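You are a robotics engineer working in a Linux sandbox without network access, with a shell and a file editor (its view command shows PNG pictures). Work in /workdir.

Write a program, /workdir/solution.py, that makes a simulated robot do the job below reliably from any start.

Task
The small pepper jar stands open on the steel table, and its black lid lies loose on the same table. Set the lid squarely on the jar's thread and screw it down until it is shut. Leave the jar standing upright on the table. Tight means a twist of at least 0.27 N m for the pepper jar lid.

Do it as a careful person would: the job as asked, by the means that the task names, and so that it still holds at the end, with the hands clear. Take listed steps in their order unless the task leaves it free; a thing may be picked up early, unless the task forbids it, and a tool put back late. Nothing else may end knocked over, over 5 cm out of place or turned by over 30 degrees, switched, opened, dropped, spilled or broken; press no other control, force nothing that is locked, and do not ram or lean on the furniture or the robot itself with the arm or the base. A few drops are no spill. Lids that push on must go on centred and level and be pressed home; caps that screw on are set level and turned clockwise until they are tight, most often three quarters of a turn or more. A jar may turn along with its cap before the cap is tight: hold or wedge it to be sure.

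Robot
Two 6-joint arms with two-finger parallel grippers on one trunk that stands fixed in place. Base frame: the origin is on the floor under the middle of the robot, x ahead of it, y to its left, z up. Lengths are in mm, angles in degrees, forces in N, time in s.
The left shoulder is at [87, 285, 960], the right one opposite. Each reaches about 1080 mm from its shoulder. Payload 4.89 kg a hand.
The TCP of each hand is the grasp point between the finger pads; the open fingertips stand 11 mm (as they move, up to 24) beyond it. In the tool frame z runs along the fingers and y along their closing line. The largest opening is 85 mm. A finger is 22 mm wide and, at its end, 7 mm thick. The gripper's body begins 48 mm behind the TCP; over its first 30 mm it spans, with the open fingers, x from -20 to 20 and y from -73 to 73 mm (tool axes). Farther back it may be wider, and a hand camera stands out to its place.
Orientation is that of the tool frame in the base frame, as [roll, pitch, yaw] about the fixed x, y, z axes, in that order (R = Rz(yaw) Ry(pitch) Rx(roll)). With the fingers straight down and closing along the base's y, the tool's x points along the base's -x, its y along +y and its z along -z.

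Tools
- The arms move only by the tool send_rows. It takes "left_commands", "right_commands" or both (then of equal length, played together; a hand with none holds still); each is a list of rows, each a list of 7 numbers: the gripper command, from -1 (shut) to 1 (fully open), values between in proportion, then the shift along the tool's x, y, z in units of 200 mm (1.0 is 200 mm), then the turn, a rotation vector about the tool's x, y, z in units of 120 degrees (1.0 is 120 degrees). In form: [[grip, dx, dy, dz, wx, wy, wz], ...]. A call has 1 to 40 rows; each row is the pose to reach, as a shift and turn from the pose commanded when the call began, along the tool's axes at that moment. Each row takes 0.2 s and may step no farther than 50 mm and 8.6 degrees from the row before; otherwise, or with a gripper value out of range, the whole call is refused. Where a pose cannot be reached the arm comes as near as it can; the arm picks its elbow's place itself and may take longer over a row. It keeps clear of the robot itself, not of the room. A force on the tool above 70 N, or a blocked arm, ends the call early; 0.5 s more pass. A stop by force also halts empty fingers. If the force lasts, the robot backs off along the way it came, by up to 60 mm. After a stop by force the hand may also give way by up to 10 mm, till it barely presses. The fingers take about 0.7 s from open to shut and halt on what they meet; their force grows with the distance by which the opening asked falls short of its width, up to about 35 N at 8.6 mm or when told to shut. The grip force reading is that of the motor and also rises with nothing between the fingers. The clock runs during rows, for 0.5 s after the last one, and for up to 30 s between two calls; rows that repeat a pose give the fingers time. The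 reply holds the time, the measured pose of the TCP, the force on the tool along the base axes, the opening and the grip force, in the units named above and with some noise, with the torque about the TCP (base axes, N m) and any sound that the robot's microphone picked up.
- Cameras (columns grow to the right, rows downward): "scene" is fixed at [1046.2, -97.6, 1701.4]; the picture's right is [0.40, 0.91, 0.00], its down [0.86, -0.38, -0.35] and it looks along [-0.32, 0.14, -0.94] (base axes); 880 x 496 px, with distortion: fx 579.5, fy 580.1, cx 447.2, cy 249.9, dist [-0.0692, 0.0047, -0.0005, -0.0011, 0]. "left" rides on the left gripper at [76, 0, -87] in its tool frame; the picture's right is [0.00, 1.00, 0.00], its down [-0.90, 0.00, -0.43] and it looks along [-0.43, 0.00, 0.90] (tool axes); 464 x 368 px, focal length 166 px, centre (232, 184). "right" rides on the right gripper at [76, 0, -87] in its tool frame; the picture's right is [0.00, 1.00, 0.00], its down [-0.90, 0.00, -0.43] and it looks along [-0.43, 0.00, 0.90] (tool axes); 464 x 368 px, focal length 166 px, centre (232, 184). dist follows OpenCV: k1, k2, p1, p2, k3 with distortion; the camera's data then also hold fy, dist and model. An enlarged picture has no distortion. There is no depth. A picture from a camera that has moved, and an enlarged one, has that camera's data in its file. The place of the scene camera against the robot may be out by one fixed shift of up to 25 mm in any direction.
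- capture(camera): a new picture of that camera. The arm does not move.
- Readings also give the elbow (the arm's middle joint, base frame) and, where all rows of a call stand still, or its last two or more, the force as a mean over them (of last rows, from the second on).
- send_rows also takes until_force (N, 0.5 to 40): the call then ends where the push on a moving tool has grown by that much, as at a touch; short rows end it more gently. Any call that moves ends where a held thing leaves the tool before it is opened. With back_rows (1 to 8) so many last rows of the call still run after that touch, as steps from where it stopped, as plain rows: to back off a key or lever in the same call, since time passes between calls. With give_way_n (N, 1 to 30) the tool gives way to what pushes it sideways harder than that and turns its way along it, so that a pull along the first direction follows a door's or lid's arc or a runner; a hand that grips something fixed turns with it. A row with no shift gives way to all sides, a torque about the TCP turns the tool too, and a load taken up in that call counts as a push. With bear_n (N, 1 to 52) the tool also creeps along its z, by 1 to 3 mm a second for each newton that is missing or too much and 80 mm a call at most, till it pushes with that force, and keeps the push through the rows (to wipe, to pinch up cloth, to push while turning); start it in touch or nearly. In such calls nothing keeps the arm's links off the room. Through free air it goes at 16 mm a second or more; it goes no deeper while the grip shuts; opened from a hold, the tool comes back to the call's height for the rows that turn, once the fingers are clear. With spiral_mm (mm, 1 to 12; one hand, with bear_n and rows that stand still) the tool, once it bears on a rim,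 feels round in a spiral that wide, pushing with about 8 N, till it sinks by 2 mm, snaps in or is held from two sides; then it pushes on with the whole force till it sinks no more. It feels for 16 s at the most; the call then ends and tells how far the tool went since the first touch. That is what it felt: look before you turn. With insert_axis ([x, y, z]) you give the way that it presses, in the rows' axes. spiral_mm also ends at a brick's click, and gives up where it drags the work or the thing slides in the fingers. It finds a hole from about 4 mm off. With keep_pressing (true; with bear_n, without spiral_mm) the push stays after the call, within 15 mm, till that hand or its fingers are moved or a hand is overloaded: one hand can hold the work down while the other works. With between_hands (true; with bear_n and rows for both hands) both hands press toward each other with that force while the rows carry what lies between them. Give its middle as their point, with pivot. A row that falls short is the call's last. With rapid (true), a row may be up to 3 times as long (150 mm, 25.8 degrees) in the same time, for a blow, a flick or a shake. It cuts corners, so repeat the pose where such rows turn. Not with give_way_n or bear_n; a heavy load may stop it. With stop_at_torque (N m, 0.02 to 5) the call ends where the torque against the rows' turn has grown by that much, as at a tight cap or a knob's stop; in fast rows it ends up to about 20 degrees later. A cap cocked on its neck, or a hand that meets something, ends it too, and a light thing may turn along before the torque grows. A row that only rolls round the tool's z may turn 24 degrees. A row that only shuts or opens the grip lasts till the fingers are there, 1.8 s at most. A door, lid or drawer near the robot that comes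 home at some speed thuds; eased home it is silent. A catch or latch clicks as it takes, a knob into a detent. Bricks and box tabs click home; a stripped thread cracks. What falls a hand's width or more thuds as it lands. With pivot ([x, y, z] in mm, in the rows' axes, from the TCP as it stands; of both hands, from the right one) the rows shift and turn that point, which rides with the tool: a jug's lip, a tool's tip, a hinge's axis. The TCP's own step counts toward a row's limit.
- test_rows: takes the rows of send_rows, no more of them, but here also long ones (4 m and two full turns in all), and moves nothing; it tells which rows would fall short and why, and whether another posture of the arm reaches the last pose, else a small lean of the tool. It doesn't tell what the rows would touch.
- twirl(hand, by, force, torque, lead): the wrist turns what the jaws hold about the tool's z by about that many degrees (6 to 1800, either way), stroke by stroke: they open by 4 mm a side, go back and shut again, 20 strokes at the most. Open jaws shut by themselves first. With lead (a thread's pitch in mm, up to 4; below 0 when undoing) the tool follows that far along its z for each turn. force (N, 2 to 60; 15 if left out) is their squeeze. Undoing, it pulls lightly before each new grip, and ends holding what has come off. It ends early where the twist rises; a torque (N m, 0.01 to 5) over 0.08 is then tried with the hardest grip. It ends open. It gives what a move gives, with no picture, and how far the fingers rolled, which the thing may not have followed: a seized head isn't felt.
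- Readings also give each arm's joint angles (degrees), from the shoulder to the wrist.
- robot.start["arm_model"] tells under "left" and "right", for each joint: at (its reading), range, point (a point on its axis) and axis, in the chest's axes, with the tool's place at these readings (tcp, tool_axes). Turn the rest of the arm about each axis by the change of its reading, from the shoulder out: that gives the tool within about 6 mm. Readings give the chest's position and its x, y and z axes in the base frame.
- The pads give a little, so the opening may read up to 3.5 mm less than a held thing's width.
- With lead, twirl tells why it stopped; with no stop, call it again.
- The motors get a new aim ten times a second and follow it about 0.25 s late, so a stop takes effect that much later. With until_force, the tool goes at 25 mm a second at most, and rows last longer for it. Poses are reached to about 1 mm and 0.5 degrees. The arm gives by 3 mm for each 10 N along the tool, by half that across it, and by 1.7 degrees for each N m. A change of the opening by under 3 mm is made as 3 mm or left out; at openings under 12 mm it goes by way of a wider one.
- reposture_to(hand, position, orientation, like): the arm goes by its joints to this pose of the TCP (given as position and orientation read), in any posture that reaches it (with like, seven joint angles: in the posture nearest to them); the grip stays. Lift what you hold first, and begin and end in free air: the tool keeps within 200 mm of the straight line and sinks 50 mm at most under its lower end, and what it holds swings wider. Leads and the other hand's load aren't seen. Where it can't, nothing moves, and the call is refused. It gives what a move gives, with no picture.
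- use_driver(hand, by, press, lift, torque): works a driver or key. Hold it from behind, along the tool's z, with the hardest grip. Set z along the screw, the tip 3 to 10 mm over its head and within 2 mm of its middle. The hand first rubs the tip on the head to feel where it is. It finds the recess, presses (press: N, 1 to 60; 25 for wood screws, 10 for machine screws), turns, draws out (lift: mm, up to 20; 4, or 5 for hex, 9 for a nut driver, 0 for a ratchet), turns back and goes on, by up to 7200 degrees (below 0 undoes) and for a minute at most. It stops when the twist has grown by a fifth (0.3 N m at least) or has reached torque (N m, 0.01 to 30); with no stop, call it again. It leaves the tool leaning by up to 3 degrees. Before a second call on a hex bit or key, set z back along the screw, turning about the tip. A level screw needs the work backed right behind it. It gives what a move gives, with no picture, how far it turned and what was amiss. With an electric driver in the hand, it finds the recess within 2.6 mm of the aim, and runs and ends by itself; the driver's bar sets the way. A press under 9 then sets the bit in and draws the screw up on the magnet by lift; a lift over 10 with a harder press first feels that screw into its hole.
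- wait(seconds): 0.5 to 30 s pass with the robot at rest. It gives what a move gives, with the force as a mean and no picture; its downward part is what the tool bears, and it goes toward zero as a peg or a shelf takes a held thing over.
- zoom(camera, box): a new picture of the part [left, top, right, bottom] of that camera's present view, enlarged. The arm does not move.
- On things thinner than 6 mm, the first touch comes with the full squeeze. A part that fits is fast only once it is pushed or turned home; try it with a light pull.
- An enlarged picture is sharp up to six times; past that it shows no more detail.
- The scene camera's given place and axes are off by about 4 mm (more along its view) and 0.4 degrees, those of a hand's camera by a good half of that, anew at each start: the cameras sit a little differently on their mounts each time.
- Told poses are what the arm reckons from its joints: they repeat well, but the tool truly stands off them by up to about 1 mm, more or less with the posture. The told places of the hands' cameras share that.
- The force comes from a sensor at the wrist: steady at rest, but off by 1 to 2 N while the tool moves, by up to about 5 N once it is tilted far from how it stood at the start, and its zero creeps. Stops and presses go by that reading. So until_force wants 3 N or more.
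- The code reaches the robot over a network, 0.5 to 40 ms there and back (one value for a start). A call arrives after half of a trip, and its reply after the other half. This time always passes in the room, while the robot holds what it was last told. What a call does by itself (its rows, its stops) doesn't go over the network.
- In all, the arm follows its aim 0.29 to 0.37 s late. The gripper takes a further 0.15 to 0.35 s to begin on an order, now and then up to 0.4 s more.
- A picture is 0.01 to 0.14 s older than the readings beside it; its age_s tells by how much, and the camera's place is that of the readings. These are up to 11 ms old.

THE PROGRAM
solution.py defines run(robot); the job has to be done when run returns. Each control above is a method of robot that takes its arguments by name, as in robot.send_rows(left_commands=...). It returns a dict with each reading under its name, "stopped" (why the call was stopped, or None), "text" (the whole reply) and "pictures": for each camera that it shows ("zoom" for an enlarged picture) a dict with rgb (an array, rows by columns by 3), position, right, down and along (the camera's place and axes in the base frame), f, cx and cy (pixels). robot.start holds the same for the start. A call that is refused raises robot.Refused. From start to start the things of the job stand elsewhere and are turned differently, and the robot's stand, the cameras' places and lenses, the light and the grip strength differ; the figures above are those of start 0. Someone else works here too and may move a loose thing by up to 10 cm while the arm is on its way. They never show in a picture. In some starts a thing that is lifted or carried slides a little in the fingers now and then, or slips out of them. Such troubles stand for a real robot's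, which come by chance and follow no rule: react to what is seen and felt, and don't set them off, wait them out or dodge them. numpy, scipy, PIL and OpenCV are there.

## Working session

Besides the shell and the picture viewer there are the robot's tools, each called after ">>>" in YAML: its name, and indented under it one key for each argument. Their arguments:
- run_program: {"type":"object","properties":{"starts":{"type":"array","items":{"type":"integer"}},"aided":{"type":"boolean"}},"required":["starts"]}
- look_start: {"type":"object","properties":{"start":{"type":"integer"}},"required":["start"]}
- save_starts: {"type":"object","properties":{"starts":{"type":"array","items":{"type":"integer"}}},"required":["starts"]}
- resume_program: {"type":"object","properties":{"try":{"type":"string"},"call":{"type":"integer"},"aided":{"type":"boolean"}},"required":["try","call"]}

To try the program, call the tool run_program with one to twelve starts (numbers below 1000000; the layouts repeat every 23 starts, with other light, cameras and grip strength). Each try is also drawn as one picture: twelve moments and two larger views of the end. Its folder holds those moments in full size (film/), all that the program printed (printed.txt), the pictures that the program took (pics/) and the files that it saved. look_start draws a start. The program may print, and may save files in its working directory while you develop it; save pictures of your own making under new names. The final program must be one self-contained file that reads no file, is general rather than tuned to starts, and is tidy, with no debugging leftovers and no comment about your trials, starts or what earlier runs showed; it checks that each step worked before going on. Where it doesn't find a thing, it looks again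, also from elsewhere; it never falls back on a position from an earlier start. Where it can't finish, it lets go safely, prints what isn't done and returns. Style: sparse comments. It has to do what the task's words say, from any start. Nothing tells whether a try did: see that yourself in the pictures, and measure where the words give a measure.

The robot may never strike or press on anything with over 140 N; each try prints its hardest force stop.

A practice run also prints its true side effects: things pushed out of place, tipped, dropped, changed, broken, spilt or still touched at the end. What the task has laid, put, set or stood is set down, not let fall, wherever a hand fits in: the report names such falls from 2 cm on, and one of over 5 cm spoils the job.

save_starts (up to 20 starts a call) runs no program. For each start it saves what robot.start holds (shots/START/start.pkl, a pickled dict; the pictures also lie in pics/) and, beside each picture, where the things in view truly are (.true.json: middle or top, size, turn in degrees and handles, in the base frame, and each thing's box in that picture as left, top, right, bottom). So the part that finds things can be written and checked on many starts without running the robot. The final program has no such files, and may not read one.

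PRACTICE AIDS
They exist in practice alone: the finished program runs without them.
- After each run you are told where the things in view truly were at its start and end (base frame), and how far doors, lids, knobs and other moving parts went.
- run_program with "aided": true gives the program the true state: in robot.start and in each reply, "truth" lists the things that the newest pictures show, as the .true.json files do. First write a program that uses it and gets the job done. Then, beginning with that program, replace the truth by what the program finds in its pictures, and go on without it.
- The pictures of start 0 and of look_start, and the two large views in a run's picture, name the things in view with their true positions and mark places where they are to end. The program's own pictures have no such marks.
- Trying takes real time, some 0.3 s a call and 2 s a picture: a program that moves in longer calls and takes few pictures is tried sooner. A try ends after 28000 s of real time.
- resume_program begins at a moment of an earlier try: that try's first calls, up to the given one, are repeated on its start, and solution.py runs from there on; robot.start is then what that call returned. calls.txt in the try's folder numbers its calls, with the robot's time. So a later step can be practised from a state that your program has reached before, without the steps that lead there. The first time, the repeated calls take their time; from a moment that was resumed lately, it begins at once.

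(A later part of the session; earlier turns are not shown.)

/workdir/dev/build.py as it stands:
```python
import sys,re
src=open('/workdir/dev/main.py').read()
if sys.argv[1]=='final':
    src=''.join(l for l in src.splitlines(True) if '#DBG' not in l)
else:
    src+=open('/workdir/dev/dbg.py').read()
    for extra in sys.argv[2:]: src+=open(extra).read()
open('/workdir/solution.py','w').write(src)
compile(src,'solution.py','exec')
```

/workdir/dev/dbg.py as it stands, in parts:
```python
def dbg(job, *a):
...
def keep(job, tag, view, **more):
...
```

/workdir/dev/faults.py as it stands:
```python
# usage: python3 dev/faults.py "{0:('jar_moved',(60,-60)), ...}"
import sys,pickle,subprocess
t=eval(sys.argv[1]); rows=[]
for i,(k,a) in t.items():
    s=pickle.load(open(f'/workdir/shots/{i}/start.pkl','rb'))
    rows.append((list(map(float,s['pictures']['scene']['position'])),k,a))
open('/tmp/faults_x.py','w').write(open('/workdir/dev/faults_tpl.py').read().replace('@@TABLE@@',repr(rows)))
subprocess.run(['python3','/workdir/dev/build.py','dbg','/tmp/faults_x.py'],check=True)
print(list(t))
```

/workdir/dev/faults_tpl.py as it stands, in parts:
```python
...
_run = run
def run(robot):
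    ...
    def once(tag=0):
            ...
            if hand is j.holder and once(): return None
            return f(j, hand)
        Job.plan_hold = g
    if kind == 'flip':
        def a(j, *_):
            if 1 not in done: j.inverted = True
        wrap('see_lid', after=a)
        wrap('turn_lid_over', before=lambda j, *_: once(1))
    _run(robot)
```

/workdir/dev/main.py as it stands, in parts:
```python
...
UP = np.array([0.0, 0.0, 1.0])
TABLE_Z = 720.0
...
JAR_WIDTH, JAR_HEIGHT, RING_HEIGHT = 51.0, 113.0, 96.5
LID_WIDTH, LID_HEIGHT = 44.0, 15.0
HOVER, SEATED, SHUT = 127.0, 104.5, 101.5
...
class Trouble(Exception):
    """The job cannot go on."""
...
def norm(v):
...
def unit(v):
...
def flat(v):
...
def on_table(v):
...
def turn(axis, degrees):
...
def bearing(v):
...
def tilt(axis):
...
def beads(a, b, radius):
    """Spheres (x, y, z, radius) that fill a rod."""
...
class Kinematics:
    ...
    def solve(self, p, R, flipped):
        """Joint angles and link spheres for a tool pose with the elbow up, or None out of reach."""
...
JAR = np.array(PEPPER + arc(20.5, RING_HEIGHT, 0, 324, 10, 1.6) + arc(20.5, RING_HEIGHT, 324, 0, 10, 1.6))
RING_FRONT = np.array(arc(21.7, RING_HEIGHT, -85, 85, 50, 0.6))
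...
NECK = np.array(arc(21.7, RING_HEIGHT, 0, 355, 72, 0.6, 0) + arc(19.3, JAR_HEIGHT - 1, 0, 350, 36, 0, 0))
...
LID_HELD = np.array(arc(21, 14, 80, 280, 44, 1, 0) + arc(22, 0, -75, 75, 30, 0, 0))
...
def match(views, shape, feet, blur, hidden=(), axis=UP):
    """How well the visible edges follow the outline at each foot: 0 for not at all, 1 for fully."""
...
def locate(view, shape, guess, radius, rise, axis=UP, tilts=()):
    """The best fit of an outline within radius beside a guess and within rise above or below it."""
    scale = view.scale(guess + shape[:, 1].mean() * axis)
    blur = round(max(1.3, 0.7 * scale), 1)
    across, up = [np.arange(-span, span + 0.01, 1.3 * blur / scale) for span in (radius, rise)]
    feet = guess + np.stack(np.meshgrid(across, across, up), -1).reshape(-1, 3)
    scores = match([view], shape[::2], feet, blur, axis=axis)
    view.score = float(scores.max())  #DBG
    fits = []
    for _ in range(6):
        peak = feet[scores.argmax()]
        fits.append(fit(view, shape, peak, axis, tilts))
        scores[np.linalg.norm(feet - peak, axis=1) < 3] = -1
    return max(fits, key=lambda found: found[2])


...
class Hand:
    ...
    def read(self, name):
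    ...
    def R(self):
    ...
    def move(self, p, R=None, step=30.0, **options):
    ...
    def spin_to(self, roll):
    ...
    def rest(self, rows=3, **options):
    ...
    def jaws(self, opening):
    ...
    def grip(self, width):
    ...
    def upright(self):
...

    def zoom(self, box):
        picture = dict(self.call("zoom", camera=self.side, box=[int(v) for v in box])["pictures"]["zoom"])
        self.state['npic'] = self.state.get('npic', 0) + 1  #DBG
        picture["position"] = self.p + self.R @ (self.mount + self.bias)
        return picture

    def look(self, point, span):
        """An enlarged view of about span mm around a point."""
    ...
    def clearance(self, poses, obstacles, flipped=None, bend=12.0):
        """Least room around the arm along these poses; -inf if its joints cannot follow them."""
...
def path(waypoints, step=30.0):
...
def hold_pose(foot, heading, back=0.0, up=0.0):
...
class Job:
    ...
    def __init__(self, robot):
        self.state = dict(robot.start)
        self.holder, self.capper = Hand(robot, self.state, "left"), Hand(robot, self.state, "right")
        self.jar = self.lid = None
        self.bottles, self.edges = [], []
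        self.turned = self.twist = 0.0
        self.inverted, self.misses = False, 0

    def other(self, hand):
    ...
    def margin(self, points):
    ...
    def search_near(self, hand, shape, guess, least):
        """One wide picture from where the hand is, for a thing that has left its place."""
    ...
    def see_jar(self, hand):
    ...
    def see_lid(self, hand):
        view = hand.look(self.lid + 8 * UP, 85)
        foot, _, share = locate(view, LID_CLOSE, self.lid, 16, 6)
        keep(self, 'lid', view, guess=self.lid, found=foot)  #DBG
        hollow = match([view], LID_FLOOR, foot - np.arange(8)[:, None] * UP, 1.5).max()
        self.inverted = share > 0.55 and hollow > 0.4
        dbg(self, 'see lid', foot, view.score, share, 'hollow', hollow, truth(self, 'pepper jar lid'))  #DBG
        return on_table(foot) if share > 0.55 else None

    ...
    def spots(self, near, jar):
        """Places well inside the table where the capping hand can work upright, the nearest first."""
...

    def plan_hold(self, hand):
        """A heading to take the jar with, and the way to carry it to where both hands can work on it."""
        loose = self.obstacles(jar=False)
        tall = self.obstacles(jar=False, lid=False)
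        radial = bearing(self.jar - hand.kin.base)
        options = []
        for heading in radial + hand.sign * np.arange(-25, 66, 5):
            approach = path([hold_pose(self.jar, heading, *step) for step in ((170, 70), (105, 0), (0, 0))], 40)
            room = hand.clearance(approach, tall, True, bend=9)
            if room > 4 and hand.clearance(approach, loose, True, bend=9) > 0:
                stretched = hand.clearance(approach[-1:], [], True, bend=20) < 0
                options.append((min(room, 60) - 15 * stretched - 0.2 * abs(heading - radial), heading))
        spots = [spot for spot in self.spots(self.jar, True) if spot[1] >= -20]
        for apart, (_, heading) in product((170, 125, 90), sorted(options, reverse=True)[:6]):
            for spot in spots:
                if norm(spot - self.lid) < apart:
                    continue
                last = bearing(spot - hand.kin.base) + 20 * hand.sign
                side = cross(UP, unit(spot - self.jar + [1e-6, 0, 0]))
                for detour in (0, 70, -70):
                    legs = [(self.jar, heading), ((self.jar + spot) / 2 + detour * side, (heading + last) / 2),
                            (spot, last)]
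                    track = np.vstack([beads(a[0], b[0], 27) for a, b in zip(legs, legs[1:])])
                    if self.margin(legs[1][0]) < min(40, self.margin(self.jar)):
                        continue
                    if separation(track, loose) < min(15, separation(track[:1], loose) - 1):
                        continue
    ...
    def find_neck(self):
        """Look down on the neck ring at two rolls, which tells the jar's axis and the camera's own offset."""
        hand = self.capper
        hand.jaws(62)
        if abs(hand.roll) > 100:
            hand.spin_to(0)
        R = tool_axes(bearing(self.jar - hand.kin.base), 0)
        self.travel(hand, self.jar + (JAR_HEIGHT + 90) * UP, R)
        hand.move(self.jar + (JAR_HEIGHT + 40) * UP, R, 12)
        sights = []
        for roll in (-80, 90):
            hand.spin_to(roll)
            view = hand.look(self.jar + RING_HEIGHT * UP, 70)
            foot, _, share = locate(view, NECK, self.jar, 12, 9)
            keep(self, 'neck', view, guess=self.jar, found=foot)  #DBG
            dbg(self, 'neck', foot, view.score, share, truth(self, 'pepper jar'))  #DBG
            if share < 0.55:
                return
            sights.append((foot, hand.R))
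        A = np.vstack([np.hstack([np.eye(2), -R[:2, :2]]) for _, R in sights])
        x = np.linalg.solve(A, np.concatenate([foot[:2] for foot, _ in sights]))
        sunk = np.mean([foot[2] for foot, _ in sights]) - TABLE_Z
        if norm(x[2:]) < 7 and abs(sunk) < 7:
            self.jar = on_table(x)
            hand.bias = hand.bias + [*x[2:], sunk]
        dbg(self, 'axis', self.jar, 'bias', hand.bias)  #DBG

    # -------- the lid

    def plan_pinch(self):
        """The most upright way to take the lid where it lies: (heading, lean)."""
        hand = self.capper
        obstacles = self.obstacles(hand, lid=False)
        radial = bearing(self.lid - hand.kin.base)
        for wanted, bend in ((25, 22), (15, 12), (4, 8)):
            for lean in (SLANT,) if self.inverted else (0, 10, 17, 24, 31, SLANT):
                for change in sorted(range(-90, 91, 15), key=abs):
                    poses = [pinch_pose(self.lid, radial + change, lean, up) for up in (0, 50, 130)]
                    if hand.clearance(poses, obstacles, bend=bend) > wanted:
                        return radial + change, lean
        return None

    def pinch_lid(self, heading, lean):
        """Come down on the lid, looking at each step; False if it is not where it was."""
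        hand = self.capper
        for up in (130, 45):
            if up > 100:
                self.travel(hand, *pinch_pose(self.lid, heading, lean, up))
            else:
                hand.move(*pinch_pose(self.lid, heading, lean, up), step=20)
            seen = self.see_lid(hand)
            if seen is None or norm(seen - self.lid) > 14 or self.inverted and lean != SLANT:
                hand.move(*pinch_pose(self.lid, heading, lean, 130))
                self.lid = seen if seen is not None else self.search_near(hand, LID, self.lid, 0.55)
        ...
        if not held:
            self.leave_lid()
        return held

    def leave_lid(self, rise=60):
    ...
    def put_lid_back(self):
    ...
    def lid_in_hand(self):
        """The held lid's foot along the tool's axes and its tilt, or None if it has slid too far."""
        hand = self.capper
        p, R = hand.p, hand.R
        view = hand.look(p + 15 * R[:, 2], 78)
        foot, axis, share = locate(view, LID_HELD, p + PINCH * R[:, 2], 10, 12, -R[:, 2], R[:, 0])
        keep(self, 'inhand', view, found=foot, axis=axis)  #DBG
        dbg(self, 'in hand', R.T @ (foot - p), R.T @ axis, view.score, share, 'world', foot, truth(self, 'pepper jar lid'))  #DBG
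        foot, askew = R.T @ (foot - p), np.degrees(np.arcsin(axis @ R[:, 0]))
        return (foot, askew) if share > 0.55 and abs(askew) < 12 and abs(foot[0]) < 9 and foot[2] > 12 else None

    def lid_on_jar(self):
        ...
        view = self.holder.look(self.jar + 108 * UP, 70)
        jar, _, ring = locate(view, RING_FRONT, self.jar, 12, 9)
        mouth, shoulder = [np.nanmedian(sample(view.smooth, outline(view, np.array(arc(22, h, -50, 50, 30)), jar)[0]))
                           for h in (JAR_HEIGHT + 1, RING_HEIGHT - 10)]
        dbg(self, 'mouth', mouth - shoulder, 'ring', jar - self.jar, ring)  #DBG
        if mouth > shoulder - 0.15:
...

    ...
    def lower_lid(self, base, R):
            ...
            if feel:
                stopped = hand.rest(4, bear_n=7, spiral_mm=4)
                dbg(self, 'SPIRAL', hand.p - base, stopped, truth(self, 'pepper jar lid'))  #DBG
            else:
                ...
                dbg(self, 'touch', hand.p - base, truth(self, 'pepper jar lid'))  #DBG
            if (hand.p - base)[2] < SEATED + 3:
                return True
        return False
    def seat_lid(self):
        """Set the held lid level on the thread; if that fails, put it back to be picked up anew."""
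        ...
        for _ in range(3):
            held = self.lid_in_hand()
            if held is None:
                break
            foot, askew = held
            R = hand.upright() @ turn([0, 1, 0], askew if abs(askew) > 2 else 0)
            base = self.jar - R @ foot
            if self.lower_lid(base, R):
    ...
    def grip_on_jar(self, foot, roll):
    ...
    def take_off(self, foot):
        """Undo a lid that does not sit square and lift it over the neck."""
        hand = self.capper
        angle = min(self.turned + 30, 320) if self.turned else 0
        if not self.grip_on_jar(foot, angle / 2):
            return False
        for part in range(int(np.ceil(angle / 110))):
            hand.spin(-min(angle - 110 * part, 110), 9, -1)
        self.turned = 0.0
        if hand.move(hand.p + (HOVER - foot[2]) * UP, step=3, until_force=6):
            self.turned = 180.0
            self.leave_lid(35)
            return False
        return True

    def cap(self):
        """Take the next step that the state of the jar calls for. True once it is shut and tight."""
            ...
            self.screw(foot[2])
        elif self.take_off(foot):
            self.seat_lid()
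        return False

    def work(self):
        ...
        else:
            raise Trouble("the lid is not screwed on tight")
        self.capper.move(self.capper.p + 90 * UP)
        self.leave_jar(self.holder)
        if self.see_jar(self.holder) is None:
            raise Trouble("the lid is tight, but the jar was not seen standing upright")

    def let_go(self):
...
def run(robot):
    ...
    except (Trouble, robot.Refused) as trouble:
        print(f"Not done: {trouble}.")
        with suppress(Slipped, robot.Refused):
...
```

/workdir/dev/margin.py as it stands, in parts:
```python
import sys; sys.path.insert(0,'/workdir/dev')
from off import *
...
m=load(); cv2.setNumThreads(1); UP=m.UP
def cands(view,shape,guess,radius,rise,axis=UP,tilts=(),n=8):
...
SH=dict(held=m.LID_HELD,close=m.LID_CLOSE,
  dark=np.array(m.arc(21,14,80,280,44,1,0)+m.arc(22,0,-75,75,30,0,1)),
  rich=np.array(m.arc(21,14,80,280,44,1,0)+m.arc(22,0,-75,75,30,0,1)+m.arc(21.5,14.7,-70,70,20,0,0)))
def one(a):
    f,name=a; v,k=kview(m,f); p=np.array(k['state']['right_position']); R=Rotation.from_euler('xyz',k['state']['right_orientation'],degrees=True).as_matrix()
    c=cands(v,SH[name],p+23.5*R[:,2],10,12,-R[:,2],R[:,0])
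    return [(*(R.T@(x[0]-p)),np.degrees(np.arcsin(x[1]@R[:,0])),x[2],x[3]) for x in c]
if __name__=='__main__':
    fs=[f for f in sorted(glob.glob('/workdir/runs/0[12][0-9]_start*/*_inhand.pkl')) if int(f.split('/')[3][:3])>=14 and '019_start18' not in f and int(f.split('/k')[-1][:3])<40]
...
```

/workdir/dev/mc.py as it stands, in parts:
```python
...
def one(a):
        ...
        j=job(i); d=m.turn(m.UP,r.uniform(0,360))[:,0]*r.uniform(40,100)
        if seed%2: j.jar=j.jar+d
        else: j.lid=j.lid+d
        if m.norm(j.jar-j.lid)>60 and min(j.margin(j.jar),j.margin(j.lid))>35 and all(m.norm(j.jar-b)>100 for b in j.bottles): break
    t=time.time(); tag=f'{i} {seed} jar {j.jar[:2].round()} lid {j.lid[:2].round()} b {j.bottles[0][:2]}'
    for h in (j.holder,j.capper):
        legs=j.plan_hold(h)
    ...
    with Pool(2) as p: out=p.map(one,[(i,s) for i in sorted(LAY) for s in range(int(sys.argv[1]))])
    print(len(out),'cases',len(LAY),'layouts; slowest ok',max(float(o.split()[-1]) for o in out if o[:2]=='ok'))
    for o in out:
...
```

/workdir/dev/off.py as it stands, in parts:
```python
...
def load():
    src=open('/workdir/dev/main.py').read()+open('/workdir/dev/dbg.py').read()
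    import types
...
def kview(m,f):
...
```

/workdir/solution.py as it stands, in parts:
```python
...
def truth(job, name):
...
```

```bash
cd /workdir; cat > dev/margin2.py <<'E'
import sys; sys.path.insert(0,'/workdir/dev')
from margin import *
def one(f):
    v,k=kview(m,f); t=k['tag']
    if t=='jar': c=cands(v,m.JAR_CLOSE,k['guess'],16,9,n=6)
    if t=='lid': c=cands(v,m.LID_CLOSE,k['guess'],16,6,n=6)
    if t=='neck': c=cands(v,m.NECK,k['guess'],12,9,n=6)
    if t=='onjar': c=cands(v,m.LID_CLOSE,k['jar']+108*UP,8,9,UP,np.eye(3)[:2],n=6)
    return f,t,np.array(k['found']),c
if __name__=='__main__':
    fs=[f for t in ('jar','lid','neck','onjar') for f in sorted(glob.glob(f'/workdir/runs/01[4578]_start*/*_{t}.pkl'))]
    with Pool(2) as P: res=P.map(one,fs)
    pickle.dump(res,open('/tmp/margin2.pkl','wb'))
    for t in ('jar','lid','neck','onjar'):
        for key,lab in ((lambda c:c[2],'share'),(lambda c:c[2]+c[3],'both')):
            rows=[]
            for f,tt,found,cs in res:
                if tt!=t: continue
                b=max(cs,key=key); o=[c for c in cs if np.linalg.norm(c[0]-b[0])>2]
                r=max(o,key=key,default=None)
                rows.append((round(float(key(b)-(key(r) if r else 0)),2),f.split('start')[1][:-4].replace('_'+t,''),round(float(np.linalg.norm(b[0]-found)),1),None if r is None else (r[0]-b[0]).round().astype(int).tolist()))
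            rows.sort(); print(t,lab,len(rows),rows[:4],'changed',sum(r[2]>1 for r in rows))
E
time python3 dev/margin2.py; python3 - <<'E'
import pickle,numpy as np
fs,res=pickle.load(open('/tmp/margin.pkl','rb'))
for f,cs in zip(fs,res['close']):
    if any(x in f for x in ('017_start3009','014_start20002','020_start10','020_start28')):
        print(f[-35:]); 
        for c in sorted(cs,key=lambda c:-c[4]-c[5])[:8:2]: print('   ',np.round(c,2))
E
```

```text
jar share 282 [(0.06, '3009/k008', 0.0, [-2, 0, 1]), (0.19, '248/k008', 0.0, [-1, -2, 1]), (0.21, '3002/k008', 0.0, [4, -1, -2]), (0.23, '235/k008', 0.0, [4, -2, -3])] changed 3
jar both 282 [(0.29, '248/k008', 0.0, [-1, -2, 1]), (0.4, '51/k009', 0.0, [-5, 3, 3]), (0.41, '240/k008', 0.2, [-6, 1, 4]), (0.43, '235/k009', 0.3, [-5, 3, 4])] changed 6
lid share 186 [(0.0, '1000/k015', 0.0, [1, 0, -2]), (0.0, '20001/k013', 0.0, [2, 1, -2]), (0.0, '235/k014', 0.0, [-1, 0, 2]), (0.0, '3001/k012', 0.0, [2, 1, -4])] changed 0
lid both 186 [(0.0, '252/k012', 0.0, [-1, -1, 2]), (0.0, '43/k015', 0.0, [-1, -1, 2]), (0.0, '45/k012', 2.5, [1, 0, -2]), (0.0, '50/k012', 0.0, [2, 1, -4])] changed 16
neck share 98 [(0.14, '43/k010', 0.0, [4, -11, 4]), (0.15, '52/k011', 0.0, [-5, 9, 5]), (0.16, '44/k011', 0.0, [-6, 10, 5]), (0.17, '41/k010', 0.0, [5, -11, 7])] changed 0
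neck both 98 [(0.21, '43/k010', 0.0, [4, -11, 5]), (0.26, '52/k011', 0.0, [-5, 9, 5]), (0.3, '20002/k010', 0.0, [3, -11, 5]), (0.31, '41/k010', 0.1, [4, -10, 7])] changed 0
onjar share 108 [(0.0, '20003/k019', 0.1, [2, 0, -1]), (0.0, '500004/k012', 3.3, [0, 3, 0]), (0.01, '1001/k012', 1.9, [1, -2, -2]), (0.02, '249/k017', 0.0, [2, 0, -2])] changed 9
onjar both 108 [(0.01, '500006/k012', 1.7, [-8, -1, 1]), (0.02, '500004/k012', 3.3, [0, 3, 0]), (0.04, '20003/k019', 0.1, [2, 0, -1]), (0.06, '20002/k019', 0.1, [-2, 1, 0])] changed 10
runs/014_start20002/k017_inhand.pkl
    [-0.44 -0.05 23.66  0.9   0.85  0.78]
    [-3.500e-01 -2.000e-02  2.357e+01  8.100e-01  8.300e-01  7.800e-01]
    [-0.8   0.24 27.31 -6.27  0.81  0.6 ]
    [ 2.96  1.67 23.4  -6.57  0.54  0.37]
/runs/017_start3009/k016_inhand.pkl
    [-0.29 -0.31 22.95  1.09  0.85  0.77]
    [ 0.68 -0.35 21.76 -3.14  0.82  0.76]
    [-0.73 -0.24 26.91 -6.79  0.8   0.59]
    [ 6.3   1.42 15.49 -4.17  0.47  0.35]
ir/runs/020_start10/k014_inhand.pkl
    [ 2.200e-01  1.000e-02  2.256e+01 -2.840e+00  8.800e-01  7.800e-01]
    [-0.72  0.03 23.7   1.05  0.85  0.78]
    [-1.04  0.15 23.8  -1.91  0.73  0.72]
    [ 5.39  1.99 16.39 -5.22  0.51  0.39]
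ir/runs/020_start10/k017_inhand.pkl
    [-2.15  0.49 18.45 -1.57  0.71  0.54]
    [-2.57  0.17 19.09 -1.79  0.67  0.52]
    [-6.45  0.3  22.55  0.47  0.59  0.49]
    [ 1.75  1.39 14.72 -2.65  0.61  0.41]
ir/runs/020_start28/k020_inhand.pkl
    [-0.9   0.14 23.89  1.21  0.84  0.77]
    [ 1.000e-02  1.800e-01  2.278e+01 -2.820e+00  7.900e-01  6.800e-01]
    [-3.87 -0.41 32.23 -3.02  0.68  0.54]
    [-8.45 -0.62 31.49  3.59  0.61  0.46]
real	2m31.667s
user	4m47.062s
sys	0m9.952s
```

```bash
cd /workdir; cat > dev/margin3.py <<'E'
import sys; sys.path.insert(0,'/workdir/dev')
from margin import *
def one(a):
    f,name=a; v,k=kview(m,f); p=np.array(k['state']['right_position']); R=Rotation.from_euler('xyz',k['state']['right_orientation'],degrees=True).as_matrix()
    c=cands(v,SH[name],p+23.5*R[:,2],10,12,-R[:,2],(),n=6)
    return R.T@(k['found']-p),[(*(R.T@(x[0]-p)),x[2],x[3]) for x in c]
if __name__=='__main__':
    fs=pickle.load(open('/tmp/margin.pkl','rb'))[0]
    for name in ('held','close'):
        with Pool(2) as P: res=P.map(one,[(f,name) for f in fs])
        key=lambda c:c[3]+c[4]; rows=[]; D=[]
        for f,(old,cs) in zip(fs,res):
            b=max(cs,key=key); o=[key(c) for c in cs if np.linalg.norm(np.subtract(c[:3],b[:3]))>1.5]
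            rows.append((round(float(key(b)-max(o,default=0)),2),f.split('/')[3][:3]+'_'+f.split('/')[3][9:],round(b[3],2))); D.append([*b[:3],*(b[:3]-old)])
        D=np.array(D); ok=(abs(D[:,2]-23.6)<1.6)&(abs(D[:,3])<3)
        print(name,sorted(rows)[:5],'low share',sorted(r[2] for r in rows)[:4]); print(' mean',D[ok].mean(0).round(2),'sd',D[ok].std(0).round(2),'old sd',(D[ok,:3]-D[ok,3:]).std(0).round(2),'max diff',abs(D[ok,3:]).max(0).round(2))
    res=pickle.load(open('/tmp/margin2.pkl','rb'))
    for key in (lambda c:c[2],lambda c:c[2]+c[3]):
        z=[]
        for f,t,found,cs in res:
            if t=='onjar':
                b=max(cs,key=key)
                if b[2]>.68: z.append((b[0][2]-pickle.load(open(f,'rb'))['jar'][2],m.tilt(b[1])))
        z=np.array(z); print(len(z),np.sort(z[z[:,0]<103,0])[[0,1,-2,-1]].round(1),np.sort(z[z[:,0]>103,0])[[0,1,-2,-1]].round(1),z[:,1].max().round(1))
E
python3 dev/margin3.py
```

```text
held [(0.02, '020_10', 0.72), (0.21, '020_28', 0.82), (0.36, '017_3010', 0.88), (0.37, '018_44', 0.91), (0.38, '016_9', 0.86)] low share [0.72, 0.82, 0.84, 0.85]
 mean [-0.24  0.   23.63  0.1  -0.   -0.11] sd [0.42 0.18 0.49 0.13 0.02 0.15] old sd [0.46 0.18 0.51] max diff [0.46 0.05 0.53]
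close [(0.12, '020_10', 0.6), (0.13, '015_236', 0.85), (0.15, '020_25', 0.84), (0.2, '020_28', 0.83), (0.21, '017_3009', 0.82)] low share [0.6, 0.77, 0.78, 0.79]
 mean [-2.200e-01 -1.000e-02  2.366e+01  1.200e-01 -1.000e-02 -1.200e-01] sd [0.44 0.18 0.45 0.13 0.02 0.14] old sd [0.46 0.18 0.46] max diff [0.42 0.1  0.46]
96 [101.  101.1 101.8 101.8] [104.  104.3 104.6 104.8] 1.4
96 [100.9 101.  101.8 101.8] [104.  104.2 104.6 104.8] 1.0
```

```bash
cd /workdir; python3 - <<'E'
s=open('dev/main.py').read()
def rep(a,b,n=1):
    global s
    assert s.count(a)==n,(a,s.count(a))
    s=s.replace(a,b)
rep('''    return max(fits, key=lambda found: found[2])
''','''    return max(fits, key=lambda found: found[2] + match([view], shape, found[0][None], 1.5, axis=found[1])[0])
''')
rep('hollow > 0.4','hollow > 0.3')
rep('''        """The held lid's foot along the tool's axes and its tilt, or None if it has slid too far."""
''','''        """The held lid's foot along the tool's axes, or None if it has tipped or slid too far."""
''')
rep('''10, 12, -R[:, 2], R[:, 0])''','''10, 12, -R[:, 2])''')
rep('''        foot, axis, share = locate(view, LID_HELD,''','''        foot, _, share = locate(view, LID_HELD,''')
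rep('''        keep(self, 'inhand', view, found=foot, axis=axis)  #DBG
        dbg(self, 'in hand', R.T @ (foot - p), R.T @ axis, view.score''','''        keep(self, 'inhand', view, found=foot)  #DBG
        dbg(self, 'in hand', R.T @ (foot - p), view.score''')
rep('''        foot, askew = R.T @ (foot - p), np.degrees(np.arcsin(axis @ R[:, 0]))
        return (foot, askew) if share > 0.55 and abs(askew) < 12 and abs(foot[0]) < 9 and foot[2] > 12 else None
''','''        foot = R.T @ (foot - p)
        return foot if share > 0.65 and abs(foot[0]) < 7 and foot[2] > 16 else None
''')
rep('''            held = self.lid_in_hand()
            if held is None:
                break
            foot, askew = held
            R = hand.upright() @ turn([0, 1, 0], askew if abs(askew) > 2 else 0)
            base''','''            foot, R = self.lid_in_hand(), hand.upright()
            if foot is None:
                break
            base''')
rep('< SEATED + 3:','< SEATED + 2:')
rep('''        self.turned = self.twist = 0.0
        for _ in range(3):
            foot, R''','''        self.turned = self.twist = 0.0
        for _ in range(2):
            foot, R''')
rep('''        """Undo a lid that does not sit square and lift it over the neck."""''','''        """Undo a lid that does not sit square and put it back on the table."""''')
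rep('''        if not self.grip_on_jar(foot, angle / 2):
            return False
''','''        if not self.grip_on_jar(foot, angle / 2):
            return
''')
rep('''        self.turned = 0.0
        if hand.move(hand.p + (HOVER - foot[2]) * UP, step=3, until_force=6):
            self.turned = 180.0
            self.leave_lid(35)
            return False
        return True
''','''        if hand.move(hand.p + (HOVER - foot[2]) * UP, step=3, until_force=6):
            self.turned = 180.0
            self.leave_lid(35)
        else:
            self.turned = self.twist = 0.0
            self.put_lid_back()
''')
rep('''        elif self.take_off(foot):
            self.seat_lid()
''','''        else:
            self.take_off(foot)
''')
rep('''                self.leave_lid()
                self.lid = None
        else:''','''                if norm(flat(self.capper.p - self.jar)) > 100:
                    self.lid = on_table(self.capper.p)
                self.leave_lid()
        else:''')
rep('''        spots = [spot for spot in self.spots(self.jar, True) if spot[1] >= -20]
        for apart, (_, heading) in product((170, 125, 90), sorted(options, reverse=True)[:6]):
            for spot in spots:
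                if norm(spot - self.lid) < apart:
                    continue
                last = bearing(spot - hand.kin.base) + 20 * hand.sign
''','''        for apart in (170, 125, 90):
            for (_, heading), spot in product(sorted(options, reverse=True)[:6], self.work_spots(apart)):
                last = hand.hold_heading(spot)
''')
rep('''    def plan_hold(self, hand):''','''    def work_spots(self, apart):
        """Places for the jar this far from the lid, where the holding arm does not stand over the lid."""
        column = beads(self.lid, self.lid + 250 * UP, apart - 70)
        for spot in self.spots(self.jar, True):
            pose = hold_pose(spot, self.holder.hold_heading(spot))
            if spot[1] >= -20 and norm(spot - self.lid) > apart and self.holder.clearance([pose], column, True) > 0:
                yield spot

    def plan_hold(self, hand):''')
rep('''    def zoom(self, box):''','''    def hold_heading(self, foot):
        return bearing(foot - self.kin.base) + 20 * self.sign

    def zoom(self, box):''')
open('dev/main.py','w').write(s)
s=open('dev/mc.py').read()
s=s.replace("""        if seed%2: j.jar=j.jar+d
""","""        if MODE=='drop':
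            j.jar=j.plan_hold(j.holder)[-1][0]; j.lid=j.jar+m.unit(d)*r.uniform(50,260)
        elif MODE=='none': pass
        elif seed%2: j.jar=j.jar+d
""").replace("LAY={}","LAY={}; MODE=sys.argv[2] if len(sys.argv)>2 else 'move'").replace("for h in (j.holder,j.capper):","if MODE=='none': return f'plain {i} {[(l[0][:2].tolist(),round(l[1])) for l in j.plan_hold(j.holder)[::2]]}'\n    for h in (j.holder,j.capper):").replace("max(float(o.split()[-1]) for o in out if o[:2]=='ok')","max([float(o.split()[-1]) for o in out if o[:2]=='ok']+[0])").replace("m.norm(j.jar-j.lid)>60","m.norm(j.jar-j.lid)>50")
open('dev/mc.py','w').write(s)
E
python3 dev/mc.py 1 none | tr '\n' ' ' | sed 's/plain//g; s/\.0//g'; echo; time python3 dev/mc.py 8 move | sed 's/\. / /g; s/\.\]/]/g'; time python3 dev/mc.py 6 drop | sed 's/\. / /g; s/\.\]/]/g'
```

```text
22 cases 22 layouts; slowest ok 0  0 [([1025, 170], 10), ([810, 40], -7)]  1 [([1025, -10], -24), ([810, 40], -7)]  2 [([770, 255], -13), ([750, 120], -3)]  3 [([780, 135], -22), ([790, 80], -5)]  5 [([820, -90], -34), ([730, -20], -13)]  6 [([715, 85], -27), ([715, 85], -7)]  7 [([860, 140], -19), ([790, 80], -5)]  8 [([745, 285], -11), ([750, 120], -4)]  9 [([825, 140], 15), ([770, 100], -4)]  10 [([990, 70], -6), ([810, 40], -7)]  11 [([865, 115], -21), ([770, 100], -4)]  12 [([825, -20], -30), ([730, -20], -13)]  13 [([795, 405], 49), ([750, 120], -4)]  14 [([785, 80], -25), ([785, 80], -5)]  15 [([890, 90], -7), ([790, 80], -5)]  16 [([830, 330], 43), ([690, 200], 1)]  17 [([710, 205], -18), ([690, 200], 1)]  18 [([920, 355], 51), ([730, 160], -1)]  19 [([995, 25], 2), ([850, -20], -9)]  20 [([830, 115], -17), ([790, 80], -5)]  21 [([990, 140], -17), ([790, 80], -5)]  22 [([910, -105], -32), ([850, -20], -9)] 
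176 cases 22 layouts; slowest ok 0.3
NOHOLD 1 1 jar [1083  -31] lid [950 -70] b [832 514]
NOHOLD 1 5 jar [1103  -12] lid [950 -70] b [832 514]
NOHOLD 1 7 jar [1111  -55] lid [950 -70] b [832 514]
NOPINCH 3 0 jar [780 135] lid [1047  -42] b [847 396]
NOPINCH 3 4 jar [780 135] lid [1042   16] b [847 396]
NOHOLD 10 1 jar [1054   40] lid [ 900 -120] b [930 346]
NOHOLD 16 1 jar [873 412] lid [900 -70] b [782 485]
NOHOLD 18 5 jar [940 448] lid [ 900 -125] b [782 452]
NOHOLD 19 1 jar [1076    2] lid [1000 -120] b [785 346]
NOPINCH 19 4 jar [995  25] lid [1086 -133] b [785 346]
132 cases 22 layouts; slowest ok 0.7
NOHOLD 0 0 jar [810  40] lid [772  -4] b [1020  346]
NOHOLD 0 2 jar [810  40] lid [776  -5] b [1020  346]
NOPINCH 0 3 jar [810  40] lid [807 265] b [1020  346]
NOPINCH 0 4 jar [810  40] lid [890 282] b [1020  346]
NOHOLD 1 0 jar [810  40] lid [730  34] b [832 514]
NOPINCH 2 0 jar [750 120] lid [734 340] b [832 520]
NOPINCH 2 1 jar [750 120] lid [870 308] b [832 520]
NOPINCH 2 5 jar [750 120] lid [891 290] b [832 520]
NOPINCH 3 0 jar [790  80] lid [977 192] b [847 396]
NOHOLD 3 1 jar [790  80] lid [836  25] b [847 396]
NOHOLD 3 2 jar [790  80] lid [803  13] b [847 396]
NOPINCH 3 3 jar [790  80] lid [839 294] b [847 396]
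NOPINCH 6 0 jar [715  85] lid [879 245] b [820 396]
NOPINCH 6 4 jar [715  85] lid [944 199] b [820 396]
NOPINCH 7 0 jar [790  80] lid [826 311] b [832 562]
NOPINCH 7 2 jar [790  80] lid [751 312] b [832 562]
NOPINCH 7 4 jar [790  80] lid [927 296] b [832 562]
NOPINCH 7 5 jar [790  80] lid [769 254] b [832 562]
NOHOLD 8 1 jar [750 120] lid [796  61] b [832 461]
NOPINCH 9 2 jar [770 100] lid [728 289] b [664 396]
NOPINCH 9 3 jar [770 100] lid [796 355] b [664 396]
NOPINCH 11 0 jar [770 100] lid [892 227] b [782 592]
NOPINCH 11 1 jar [770 100] lid [859 228] b [782 592]
NOPINCH 11 3 jar [770 100] lid [878 250] b [782 592]
NOPINCH 11 4 jar [770 100] lid [962 274] b [782 592]
NOPINCH 12 0 jar [730 -20] lid [730  70] b [911 446]
NOHOLD 12 5 jar [730 -20] lid [755  32] b [911 446]
NOHOLD 16 0 jar [690 200] lid [732 158] b [782 485]
NOPINCH 16 1 jar [690 200] lid [808 422] b [782 485]
NOPINCH 16 3 jar [690 200] lid [942 194] b [782 485]
NOPINCH 18 0 jar [730 160] lid [876 244] b [782 452]
NOPINCH 18 5 jar [730 160] lid [761 300] b [782 452]
NOPINCH 19 0 jar [850 -20] lid [1037   54] b [785 346]
NOPINCH 19 1 jar [850 -20] lid [1064  -80] b [785 346]
NOPINCH 19 5 jar [850 -20] lid [931 114] b [785 346]
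NOPINCH 21 1 jar [790  80] lid [978 116] b [946 446]
NOHOLD 22 0 jar [850 -20] lid [804  31] b [985 346]
NOPINCH 22 3 jar [850 -20] lid [811  81] b [985 346]
NOPINCH 22 5 jar [850 -20] lid [ 1.107e+03 -1.000e+00] b [985 346]
real	0m25.707s
user	0m48.887s
sys	0m0.422s

real	0m52.098s
user	1m40.780s
sys	0m0.441s
```

```bash
cd /workdir; sed -i 's/(0, 10, 17, 24, 31, SLANT)/(0, 10, 17, 24, 31, SLANT, 44)/' dev/main.py; python3 - <<'E'
s=open('dev/faults_tpl.py').read()
s=s.replace("    _run(robot)\n","""    if kind == 'lean':
        f = Job.plan_pinch
        Job.plan_pinch = lambda j: (f(j)[0], arg) if once() else f(j)
    if kind == 'slide':
        # lid taken higher or lower than meant
        f = Job.carry_lid
        def g(j):
            h = j.capper
            if once():
                h.jaws(56); h.move(h.p + h.R @ [arg[0], 0, -arg[1]], step=3); h.grip(LID_WIDTH)
            return f(j)
        Job.carry_lid = g
    _run(robot)
""")
open('dev/faults_tpl.py','w').write(s)
E
python3 dev/faults.py "{28:('flip',0), 23:('lean',44), 10:('askew',(-3,1)), 33:('askew',(1,3)), 34:('askew',(3,0)), 8:('lid_slip',(60,-130,15)), 9:('lid_slip',(30,-90,127)), 35:('lid_slip',(2,-2,127)), 36:('slide',(5,6)), 37:('slide',(-8,0)), 38:('lid_moved',(20,15)), 39:('jar_moved',(-30,-85))}"
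```

```text
[28, 23, 10, 33, 34, 8, 9, 35, 36, 37, 38, 39]
```

>>> run_program:
  starts: [28,23,10,33,34,8,9,35,36,37,38,39]
  aided: true

```text
start 28: the program ran to its end; ended at 276 s after 149 calls; force stops 0; side effects: none; picture: runs/021_start28/film.png
truly, at the start (base frame, mm): pepper jar middle [819.0, -90.0, 777.0], turned 60.0 degrees
truly, at the end (base frame, mm): pepper jar middle [729.0, -16.0, 777.0], turned 86.0 degrees; pepper jar lid middle [729.0, -16.0, 829.0], turned 84.0 degrees
FAULT flip 0

start 23: the program ran to its end; ended at 175 s after 101 calls; force stops 0; side effects: none; picture: runs/021_start23/film.png
truly, at the start (base frame, mm): pepper jar middle [1030.0, 169.0, 777.0], turned 125.0 degrees; rice wine bottle middle [1020.0, 346.0, 870.0], turned 0.0 degrees; rice wine bottle middle [1034.0, 518.0, 890.0], turned 0.0 degrees; pepper jar lid middle [1000.0, -120.0, 728.0], turned 0.0 degrees
truly, at the end (base frame, mm): pepper jar middle [809.0, 40.0, 777.0], turned 99.0 degrees; pepper jar lid middle [809.0, 40.0, 829.0], turned 92.0 degrees; rice wine bottle middle [1020.0, 346.0, 870.0], turned 0.0 degrees
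FAULT lean 44

start 10: the program ran to its end; ended at 212 s after 123 calls; force stops 0; side effects: none; picture: runs/021_start10/film.png
truly, at the start (base frame, mm): pepper jar middle [989.0, 66.0, 777.0], turned 130.0 degrees; rice wine bottle middle [930.0, 346.0, 870.0], turned 0.0 degrees
truly, at the end (base frame, mm): pepper jar middle [807.0, 41.0, 777.0], turned 121.0 degrees; pepper jar lid middle [807.0, 41.0, 829.0], turned 99.0 degrees; rice wine bottle middle [930.0, 346.0, 870.0], turned 0.0 degrees
FAULT askew (-3, 1)

start 33: the program ran to its end; ended at 209 s after 124 calls; force stops 0; side effects: none; picture: runs/021_start33/film.png
truly, at the start (base frame, mm): pepper jar middle [989.0, 66.0, 777.0], turned 130.0 degrees; pepper jar lid middle [900.0, -120.0, 728.0], turned 0.0 degrees; rice wine bottle middle [930.0, 346.0, 870.0], turned 0.0 degrees
truly, at the end (base frame, mm): pepper jar middle [811.0, 39.0, 777.0], turned 128.0 degrees; pepper jar lid middle [811.0, 39.0, 829.0], turned 101.0 degrees; rice wine bottle middle [930.0, 346.0, 870.0], turned 0.0 degrees
FAULT askew (1, 3)

start 34: the program ran to its end; ended at 321 s after 192 calls; force stops 0; side effects: none; picture: runs/021_start34/film.png
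truly, at the start (base frame, mm): pepper jar middle [866.0, 117.0, 777.0], turned 46.0 degrees; rice wine bottle middle [782.0, 592.0, 870.0], turned 0.0 degrees
truly, at the end (base frame, mm): pepper jar middle [708.0, 181.0, 777.0], turned 85.0 degrees; pepper jar lid middle [708.0, 181.0, 829.0], turned 116.0 degrees; rice wine bottle middle [782.0, 592.0, 870.0], turned 0.0 degrees
FAULT askew (3, 0)

start 8: the program ran to its end; ended at 194 s after 116 calls; force stops 0; side effects: none; picture: runs/021_start8/film.png
truly, at the start (base frame, mm): pepper jar middle [740.0, 285.0, 777.0], turned 47.0 degrees; rice wine bottle middle [832.0, 461.0, 870.0], turned 0.0 degrees; pepper jar lid middle [950.0, -70.0, 728.0], turned 0.0 degrees; rice wine bottle middle [846.0, 634.0, 890.0], turned 0.0 degrees
truly, at the end (base frame, mm): pepper jar middle [733.0, 160.0, 777.0], turned 57.0 degrees; pepper jar lid middle [733.0, 160.0, 829.0], turned 93.0 degrees; rice wine bottle middle [832.0, 461.0, 870.0], turned 0.0 degrees
FAULT lid_slip (60, -130, 15)

start 9: the program ran to its end; ended at 197 s after 121 calls; force stops 0; side effects: none; picture: runs/021_start9/film.png
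truly, at the start (base frame, mm): pepper jar middle [826.0, 140.0, 777.0], turned 7.0 degrees; rice wine bottle middle [664.0, 396.0, 870.0], turned 0.0 degrees; rice wine bottle middle [678.0, 568.0, 890.0], turned 0.0 degrees
truly, at the end (base frame, mm): pepper jar middle [775.0, 96.0, 777.0], turned -19.0 degrees; pepper jar lid middle [775.0, 96.0, 829.0], turned 91.0 degrees; rice wine bottle middle [664.0, 396.0, 870.0], turned 0.0 degrees
FAULT lid_slip (30, -90, 127)

start 35: the program ran to its end; ended at 252 s after 147 calls; force stops 0; side effects: none; picture: runs/021_start35/film.png
truly, at the start (base frame, mm): pepper jar middle [824.0, -16.0, 777.0], turned 96.0 degrees; rice wine bottle middle [911.0, 446.0, 870.0], turned 0.0 degrees
truly, at the end (base frame, mm): pepper jar middle [734.0, -21.0, 777.0], turned 115.0 degrees; pepper jar lid middle [734.0, -21.0, 829.0], turned -49.0 degrees
FAULT lid_slip (2, -2, 127)

start 36: the program ran to its end; ended at 176 s after 98 calls; force stops 0; side effects: none; picture: runs/021_start36/film.png
truly, at the start (base frame, mm): pepper jar middle [795.0, 407.0, 777.0], turned 166.0 degrees; rice wine bottle middle [832.0, 533.0, 870.0], turned 0.0 degrees; rice wine bottle middle [846.0, 706.0, 890.0], turned 0.0 degrees
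truly, at the end (base frame, mm): pepper jar middle [749.0, 118.0, 777.0], turned 110.0 degrees; pepper jar lid middle [749.0, 118.0, 829.0], turned 99.0 degrees; rice wine bottle middle [832.0, 533.0, 870.0], turned 0.0 degrees
FAULT slide (5, 6)

start 37: the program ran to its end; ended at 207 s after 122 calls; force stops 0; side effects: none; picture: runs/021_start37/film.png
truly, at the start (base frame, mm): pepper jar middle [781.0, 78.0, 777.0], turned 115.0 degrees; rice wine bottle middle [880.0, 446.0, 870.0], turned 0.0 degrees
truly, at the end (base frame, mm): pepper jar middle [783.0, 80.0, 777.0], turned 134.0 degrees; pepper jar lid middle [783.0, 80.0, 829.0], turned 99.0 degrees; rice wine bottle middle [880.0, 446.0, 870.0], turned 0.0 degrees
FAULT slide (-8, 0)

start 38: the program ran to its end; ended at 169 s after 102 calls; force stops 0; side effects: none; picture: runs/021_start38/film.png
truly, at the start (base frame, mm): pepper jar middle [890.0, 87.0, 777.0], turned -155.0 degrees; rice wine bottle middle [832.0, 377.0, 870.0], turned 0.0 degrees; rice wine bottle middle [846.0, 549.0, 890.0], turned 0.0 degrees
truly, at the end (base frame, mm): pepper jar middle [791.0, 81.0, 777.0], turned -151.0 degrees; pepper jar lid middle [791.0, 81.0, 829.0], turned 95.0 degrees; rice wine bottle middle [832.0, 377.0, 870.0], turned 0.0 degrees
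FAULT lid_moved (20, 15)

start 39: the program ran to its end; ended at 181 s after 105 calls; force stops 0; side effects: none; picture: runs/021_start39/film.png
truly, at the start (base frame, mm): pepper jar middle [831.0, 327.0, 777.0], turned -98.0 degrees; rice wine bottle middle [782.0, 485.0, 870.0], turned 0.0 degrees; rice wine bottle middle [796.0, 657.0, 890.0], turned 0.0 degrees
truly, at the end (base frame, mm): pepper jar middle [694.0, 202.0, 777.0], turned -140.0 degrees; pepper jar lid middle [694.0, 202.0, 829.0], turned 96.0 degrees; rice wine bottle middle [782.0, 485.0, 870.0], turned 0.0 degrees
FAULT jar_moved (-30, -85)
```

```bash
cd /workdir; cp dev/main.py dev/main_v5.py; python3 - <<'E'
import re,glob,numpy as np
B=np.array([eval(re.search(r'bias (\[.*?\])',open(f).read()).group(1)) for f in glob.glob('runs/0[12][0-9]_start*/log.txt') if 'bias' in open(f).read()])
print(len(B),np.sort(np.hypot(B[:,0],B[:,1]))[-5:],np.sort(abs(B[:,2]))[-5:],(np.abs(B).sum(1)==0).sum(),B.std(0))
for key,col in (('neck',2),('see jar',2),('see lid',2)):
    v=sorted(float(l.split('] ')[2].split()[1]) for f in glob.glob('runs/01[4578]_start*/log.txt') for l in open(f) if '] '+key in l); print(key,len(v),v[:6])
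for key in ('survey jar','survey lid'):
    v=sorted(float(l.split('] ')[2].split()[0]) for f in glob.glob('runs/0[12][0-9]_start*/log.txt') for l in open(f) if '] '+key in l); print(key,len(v),v[:6])
v=sorted(float(l.split()[3]) for f in glob.glob('runs/0[12][0-9]_start*/log.txt') for l in open(f) if '] mouth' in l); v=np.array(v); print('mouth',v[v<-.15][-5:],v[v>-.15][:5])
E
python3 - <<'E'
s=open('/workdir/dev/main.py').read()
def rep(a,b,n=1):
    global s
    assert s.count(a)==n,(a,s.count(a))
    s=s.replace(a,b)
rep('''                stopped = hand.rest(4, bear_n=7, spiral_mm=4)
                dbg(self, 'SPIRAL', hand.p - base, stopped, truth''','''                hand.rest(4, bear_n=7, spiral_mm=4)
                dbg(self, 'SPIRAL', hand.p - base, truth''')
rep('jar, _, ring = locate(view, RING_FRONT, self.jar, 12, 9)','jar = locate(view, RING_FRONT, self.jar, 12, 9)[0]')
rep("'ring', jar - self.jar, ring)","'ring', jar - self.jar)")
a=s.index('        sights = []\n'); b=s.index('    # -------- the lid')
s=s[:a]+'''        for rolls in ((-80, 90), (130, -40), (-130, 40)):
            feet, equations, shares = [], [], []
            for roll in rolls:
                hand.spin_to(roll)
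                view = hand.look(self.jar + RING_HEIGHT * UP, 70)
                foot, _, share = locate(view, NECK, self.jar, 12, 9)
                keep(self, 'neck', view, guess=self.jar, found=foot)  #DBG
                dbg(self, 'neck', foot, view.score, share, truth(self, 'pepper jar'))  #DBG
                feet.append(foot)
                equations.append(np.hstack([np.eye(2), -hand.R[:2, :2]]))
                shares.append(share)
            x = np.linalg.solve(np.vstack(equations), np.array(feet)[:, :2].ravel())
            offset = np.append(x[2:], np.mean(feet, 0)[2] - TABLE_Z)
            if min(shares) > 0.55 and norm(offset) < 10:
                self.jar, hand.bias = on_table(x), hand.bias + offset
                dbg(self, 'axis', self.jar, 'bias', hand.bias)  #DBG
                return
        raise Trouble("the jar's neck was not seen")

'''+s[b:]
rep('''        if self.see_jar(self.holder) is None:
            raise Trouble("the lid is tight, but the jar was not seen standing upright")
''','''        if self.see_jar(self.holder) is None and self.search_near(self.holder, JAR, self.jar, 0.45) is None:
            raise Trouble("the lid is tight, but the jar was not seen standing upright")
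''')
rep('''raise Trouble("the lid is not screwed on tight")''','''raise Trouble("the lid would not go on tight")''')
rep('''print(f"Not done: {trouble}.")''','''print(f"Not done: shutting the pepper jar and leaving it upright; {trouble}.")''')
open('/workdir/dev/main.py','w').write(s)
E
python3 dev/build.py final; python3 -m pyflakes solution.py 2>&1 | head; awk 'length>120' solution.py; wc -l solution.py; python3 dev/build.py dbg
```

```text
107 [4.55543631 4.57280002 4.61615641 4.73324413 6.28580941] [4.78 5.56 6.05 6.07 6.36] 0 [1.83698492 1.64907699 2.41319841]
neck 98 [0.78, 0.78, 0.8, 0.81, 0.82, 0.82]
see jar 282 [0.88, 0.9, 0.9, 0.91, 0.91, 0.93]
see lid 186 [0.76, 0.76, 0.78, 0.78, 0.79, 0.79]
survey jar 124 [0.47, 0.48, 0.49, 0.49, 0.49, 0.49]
survey lid 128 [0.54, 0.57, 0.63, 0.68, 0.69, 0.71]
mouth [-0.52 -0.41 -0.32 -0.28 -0.24] [0.08 0.12 0.18 0.18 0.21]
python3.13: No module named pyflakes
                 beads(elbow + fore - 25 * inward, knuckle, 46), beads(knuckle - 25 * np.sign(self.link) * a5, wrist, 44),
                    if hand.clearance(poses, tall, True, bend=9) > min(30, hand.clearance(poses[:1], tall, True, 9) - 3):
1094 solution.py
```

```bash
cd /workdir; grep -H "\] mouth" runs/0[12][0-9]_start*/log.txt | awk '$4>-0.56 && $4<0.2 {print $1,$4}' | sed 's/runs.//; s/.log.txt:/ /' | sort -k3 -n | tr '\n' ';'; echo; python3 - <<'E'
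import re,glob,numpy as np,pickle
d=[]
for f in glob.glob('runs/0[12][0-9]_start*/log.txt'):
    n=[eval(x) for x in re.findall(r'\] neck (\[.*?\])',open(f).read())]
    if len(n)>1: d.append(abs(n[0][2]-n[1][2]))
print(np.sort(d)[-6:])
res=pickle.load(open('/tmp/margin2.pkl','rb'))
print(sorted(round(max(c[2] for c in cs),2) for f,t,_,cs in res if t=='onjar')[:16])
E
```

```text
019_start5 [378s -0.55;019_start5 [497s -0.54;021_start35 [142s -0.54;021_start35 [127s -0.52;021_start34 [217s -0.41;019_start5 [467s -0.32;019_start5 [479s -0.28;019_start5 [446s -0.24;018_start44 [70s 0.08;021_start34 [126s 0.12;021_start35 [174s 0.18;021_start35 [70s 0.18;
[1.01 1.04 1.04 1.12 1.18 1.26]
[0.48, 0.48, 0.5, 0.51, 0.51, 0.52, 0.53, 0.54, 0.54, 0.54, 0.56, 0.6, 0.77, 0.8, 0.81, 0.82]
```

```bash
cd /workdir; python3 - <<'E'
s=open('/workdir/dev/main.py').read()
def rep(a,b,n=1):
    global s
    assert s.count(a)==n,(a,s.count(a))
    s=s.replace(a,b)
rep('if min(shares) > 0.55 and norm(offset) < 10:','if min(shares) > 0.55 and abs(feet[0][2] - feet[1][2]) < 3 and norm(offset) < 14:')
rep('''                 beads(elbow + fore - 25 * inward, knuckle, 46), beads(knuckle - 25 * np.sign(self.link) * a5, wrist, 44),
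                 beads(wrist - 25 * z, p - 90 * z, 40)]''','''                 beads(elbow + fore - 25 * inward, knuckle, 46),
                 beads(knuckle - 25 * np.sign(self.link) * a5, wrist, 44), beads(wrist - 25 * z, p - 90 * z, 40)]''')
rep('''                    if hand.clearance(poses, tall, True, bend=9) > min(30, hand.clearance(poses[:1], tall, True, 9) - 3):
''','''                    wanted = min(30, hand.clearance(poses[:1], tall, True, bend=9) - 3)
                    if hand.clearance(poses, tall, True, bend=9) > wanted:
''')
open('/workdir/dev/main.py','w').write(s)
E
python3 dev/build.py dbg
```

```text
(no output)
```

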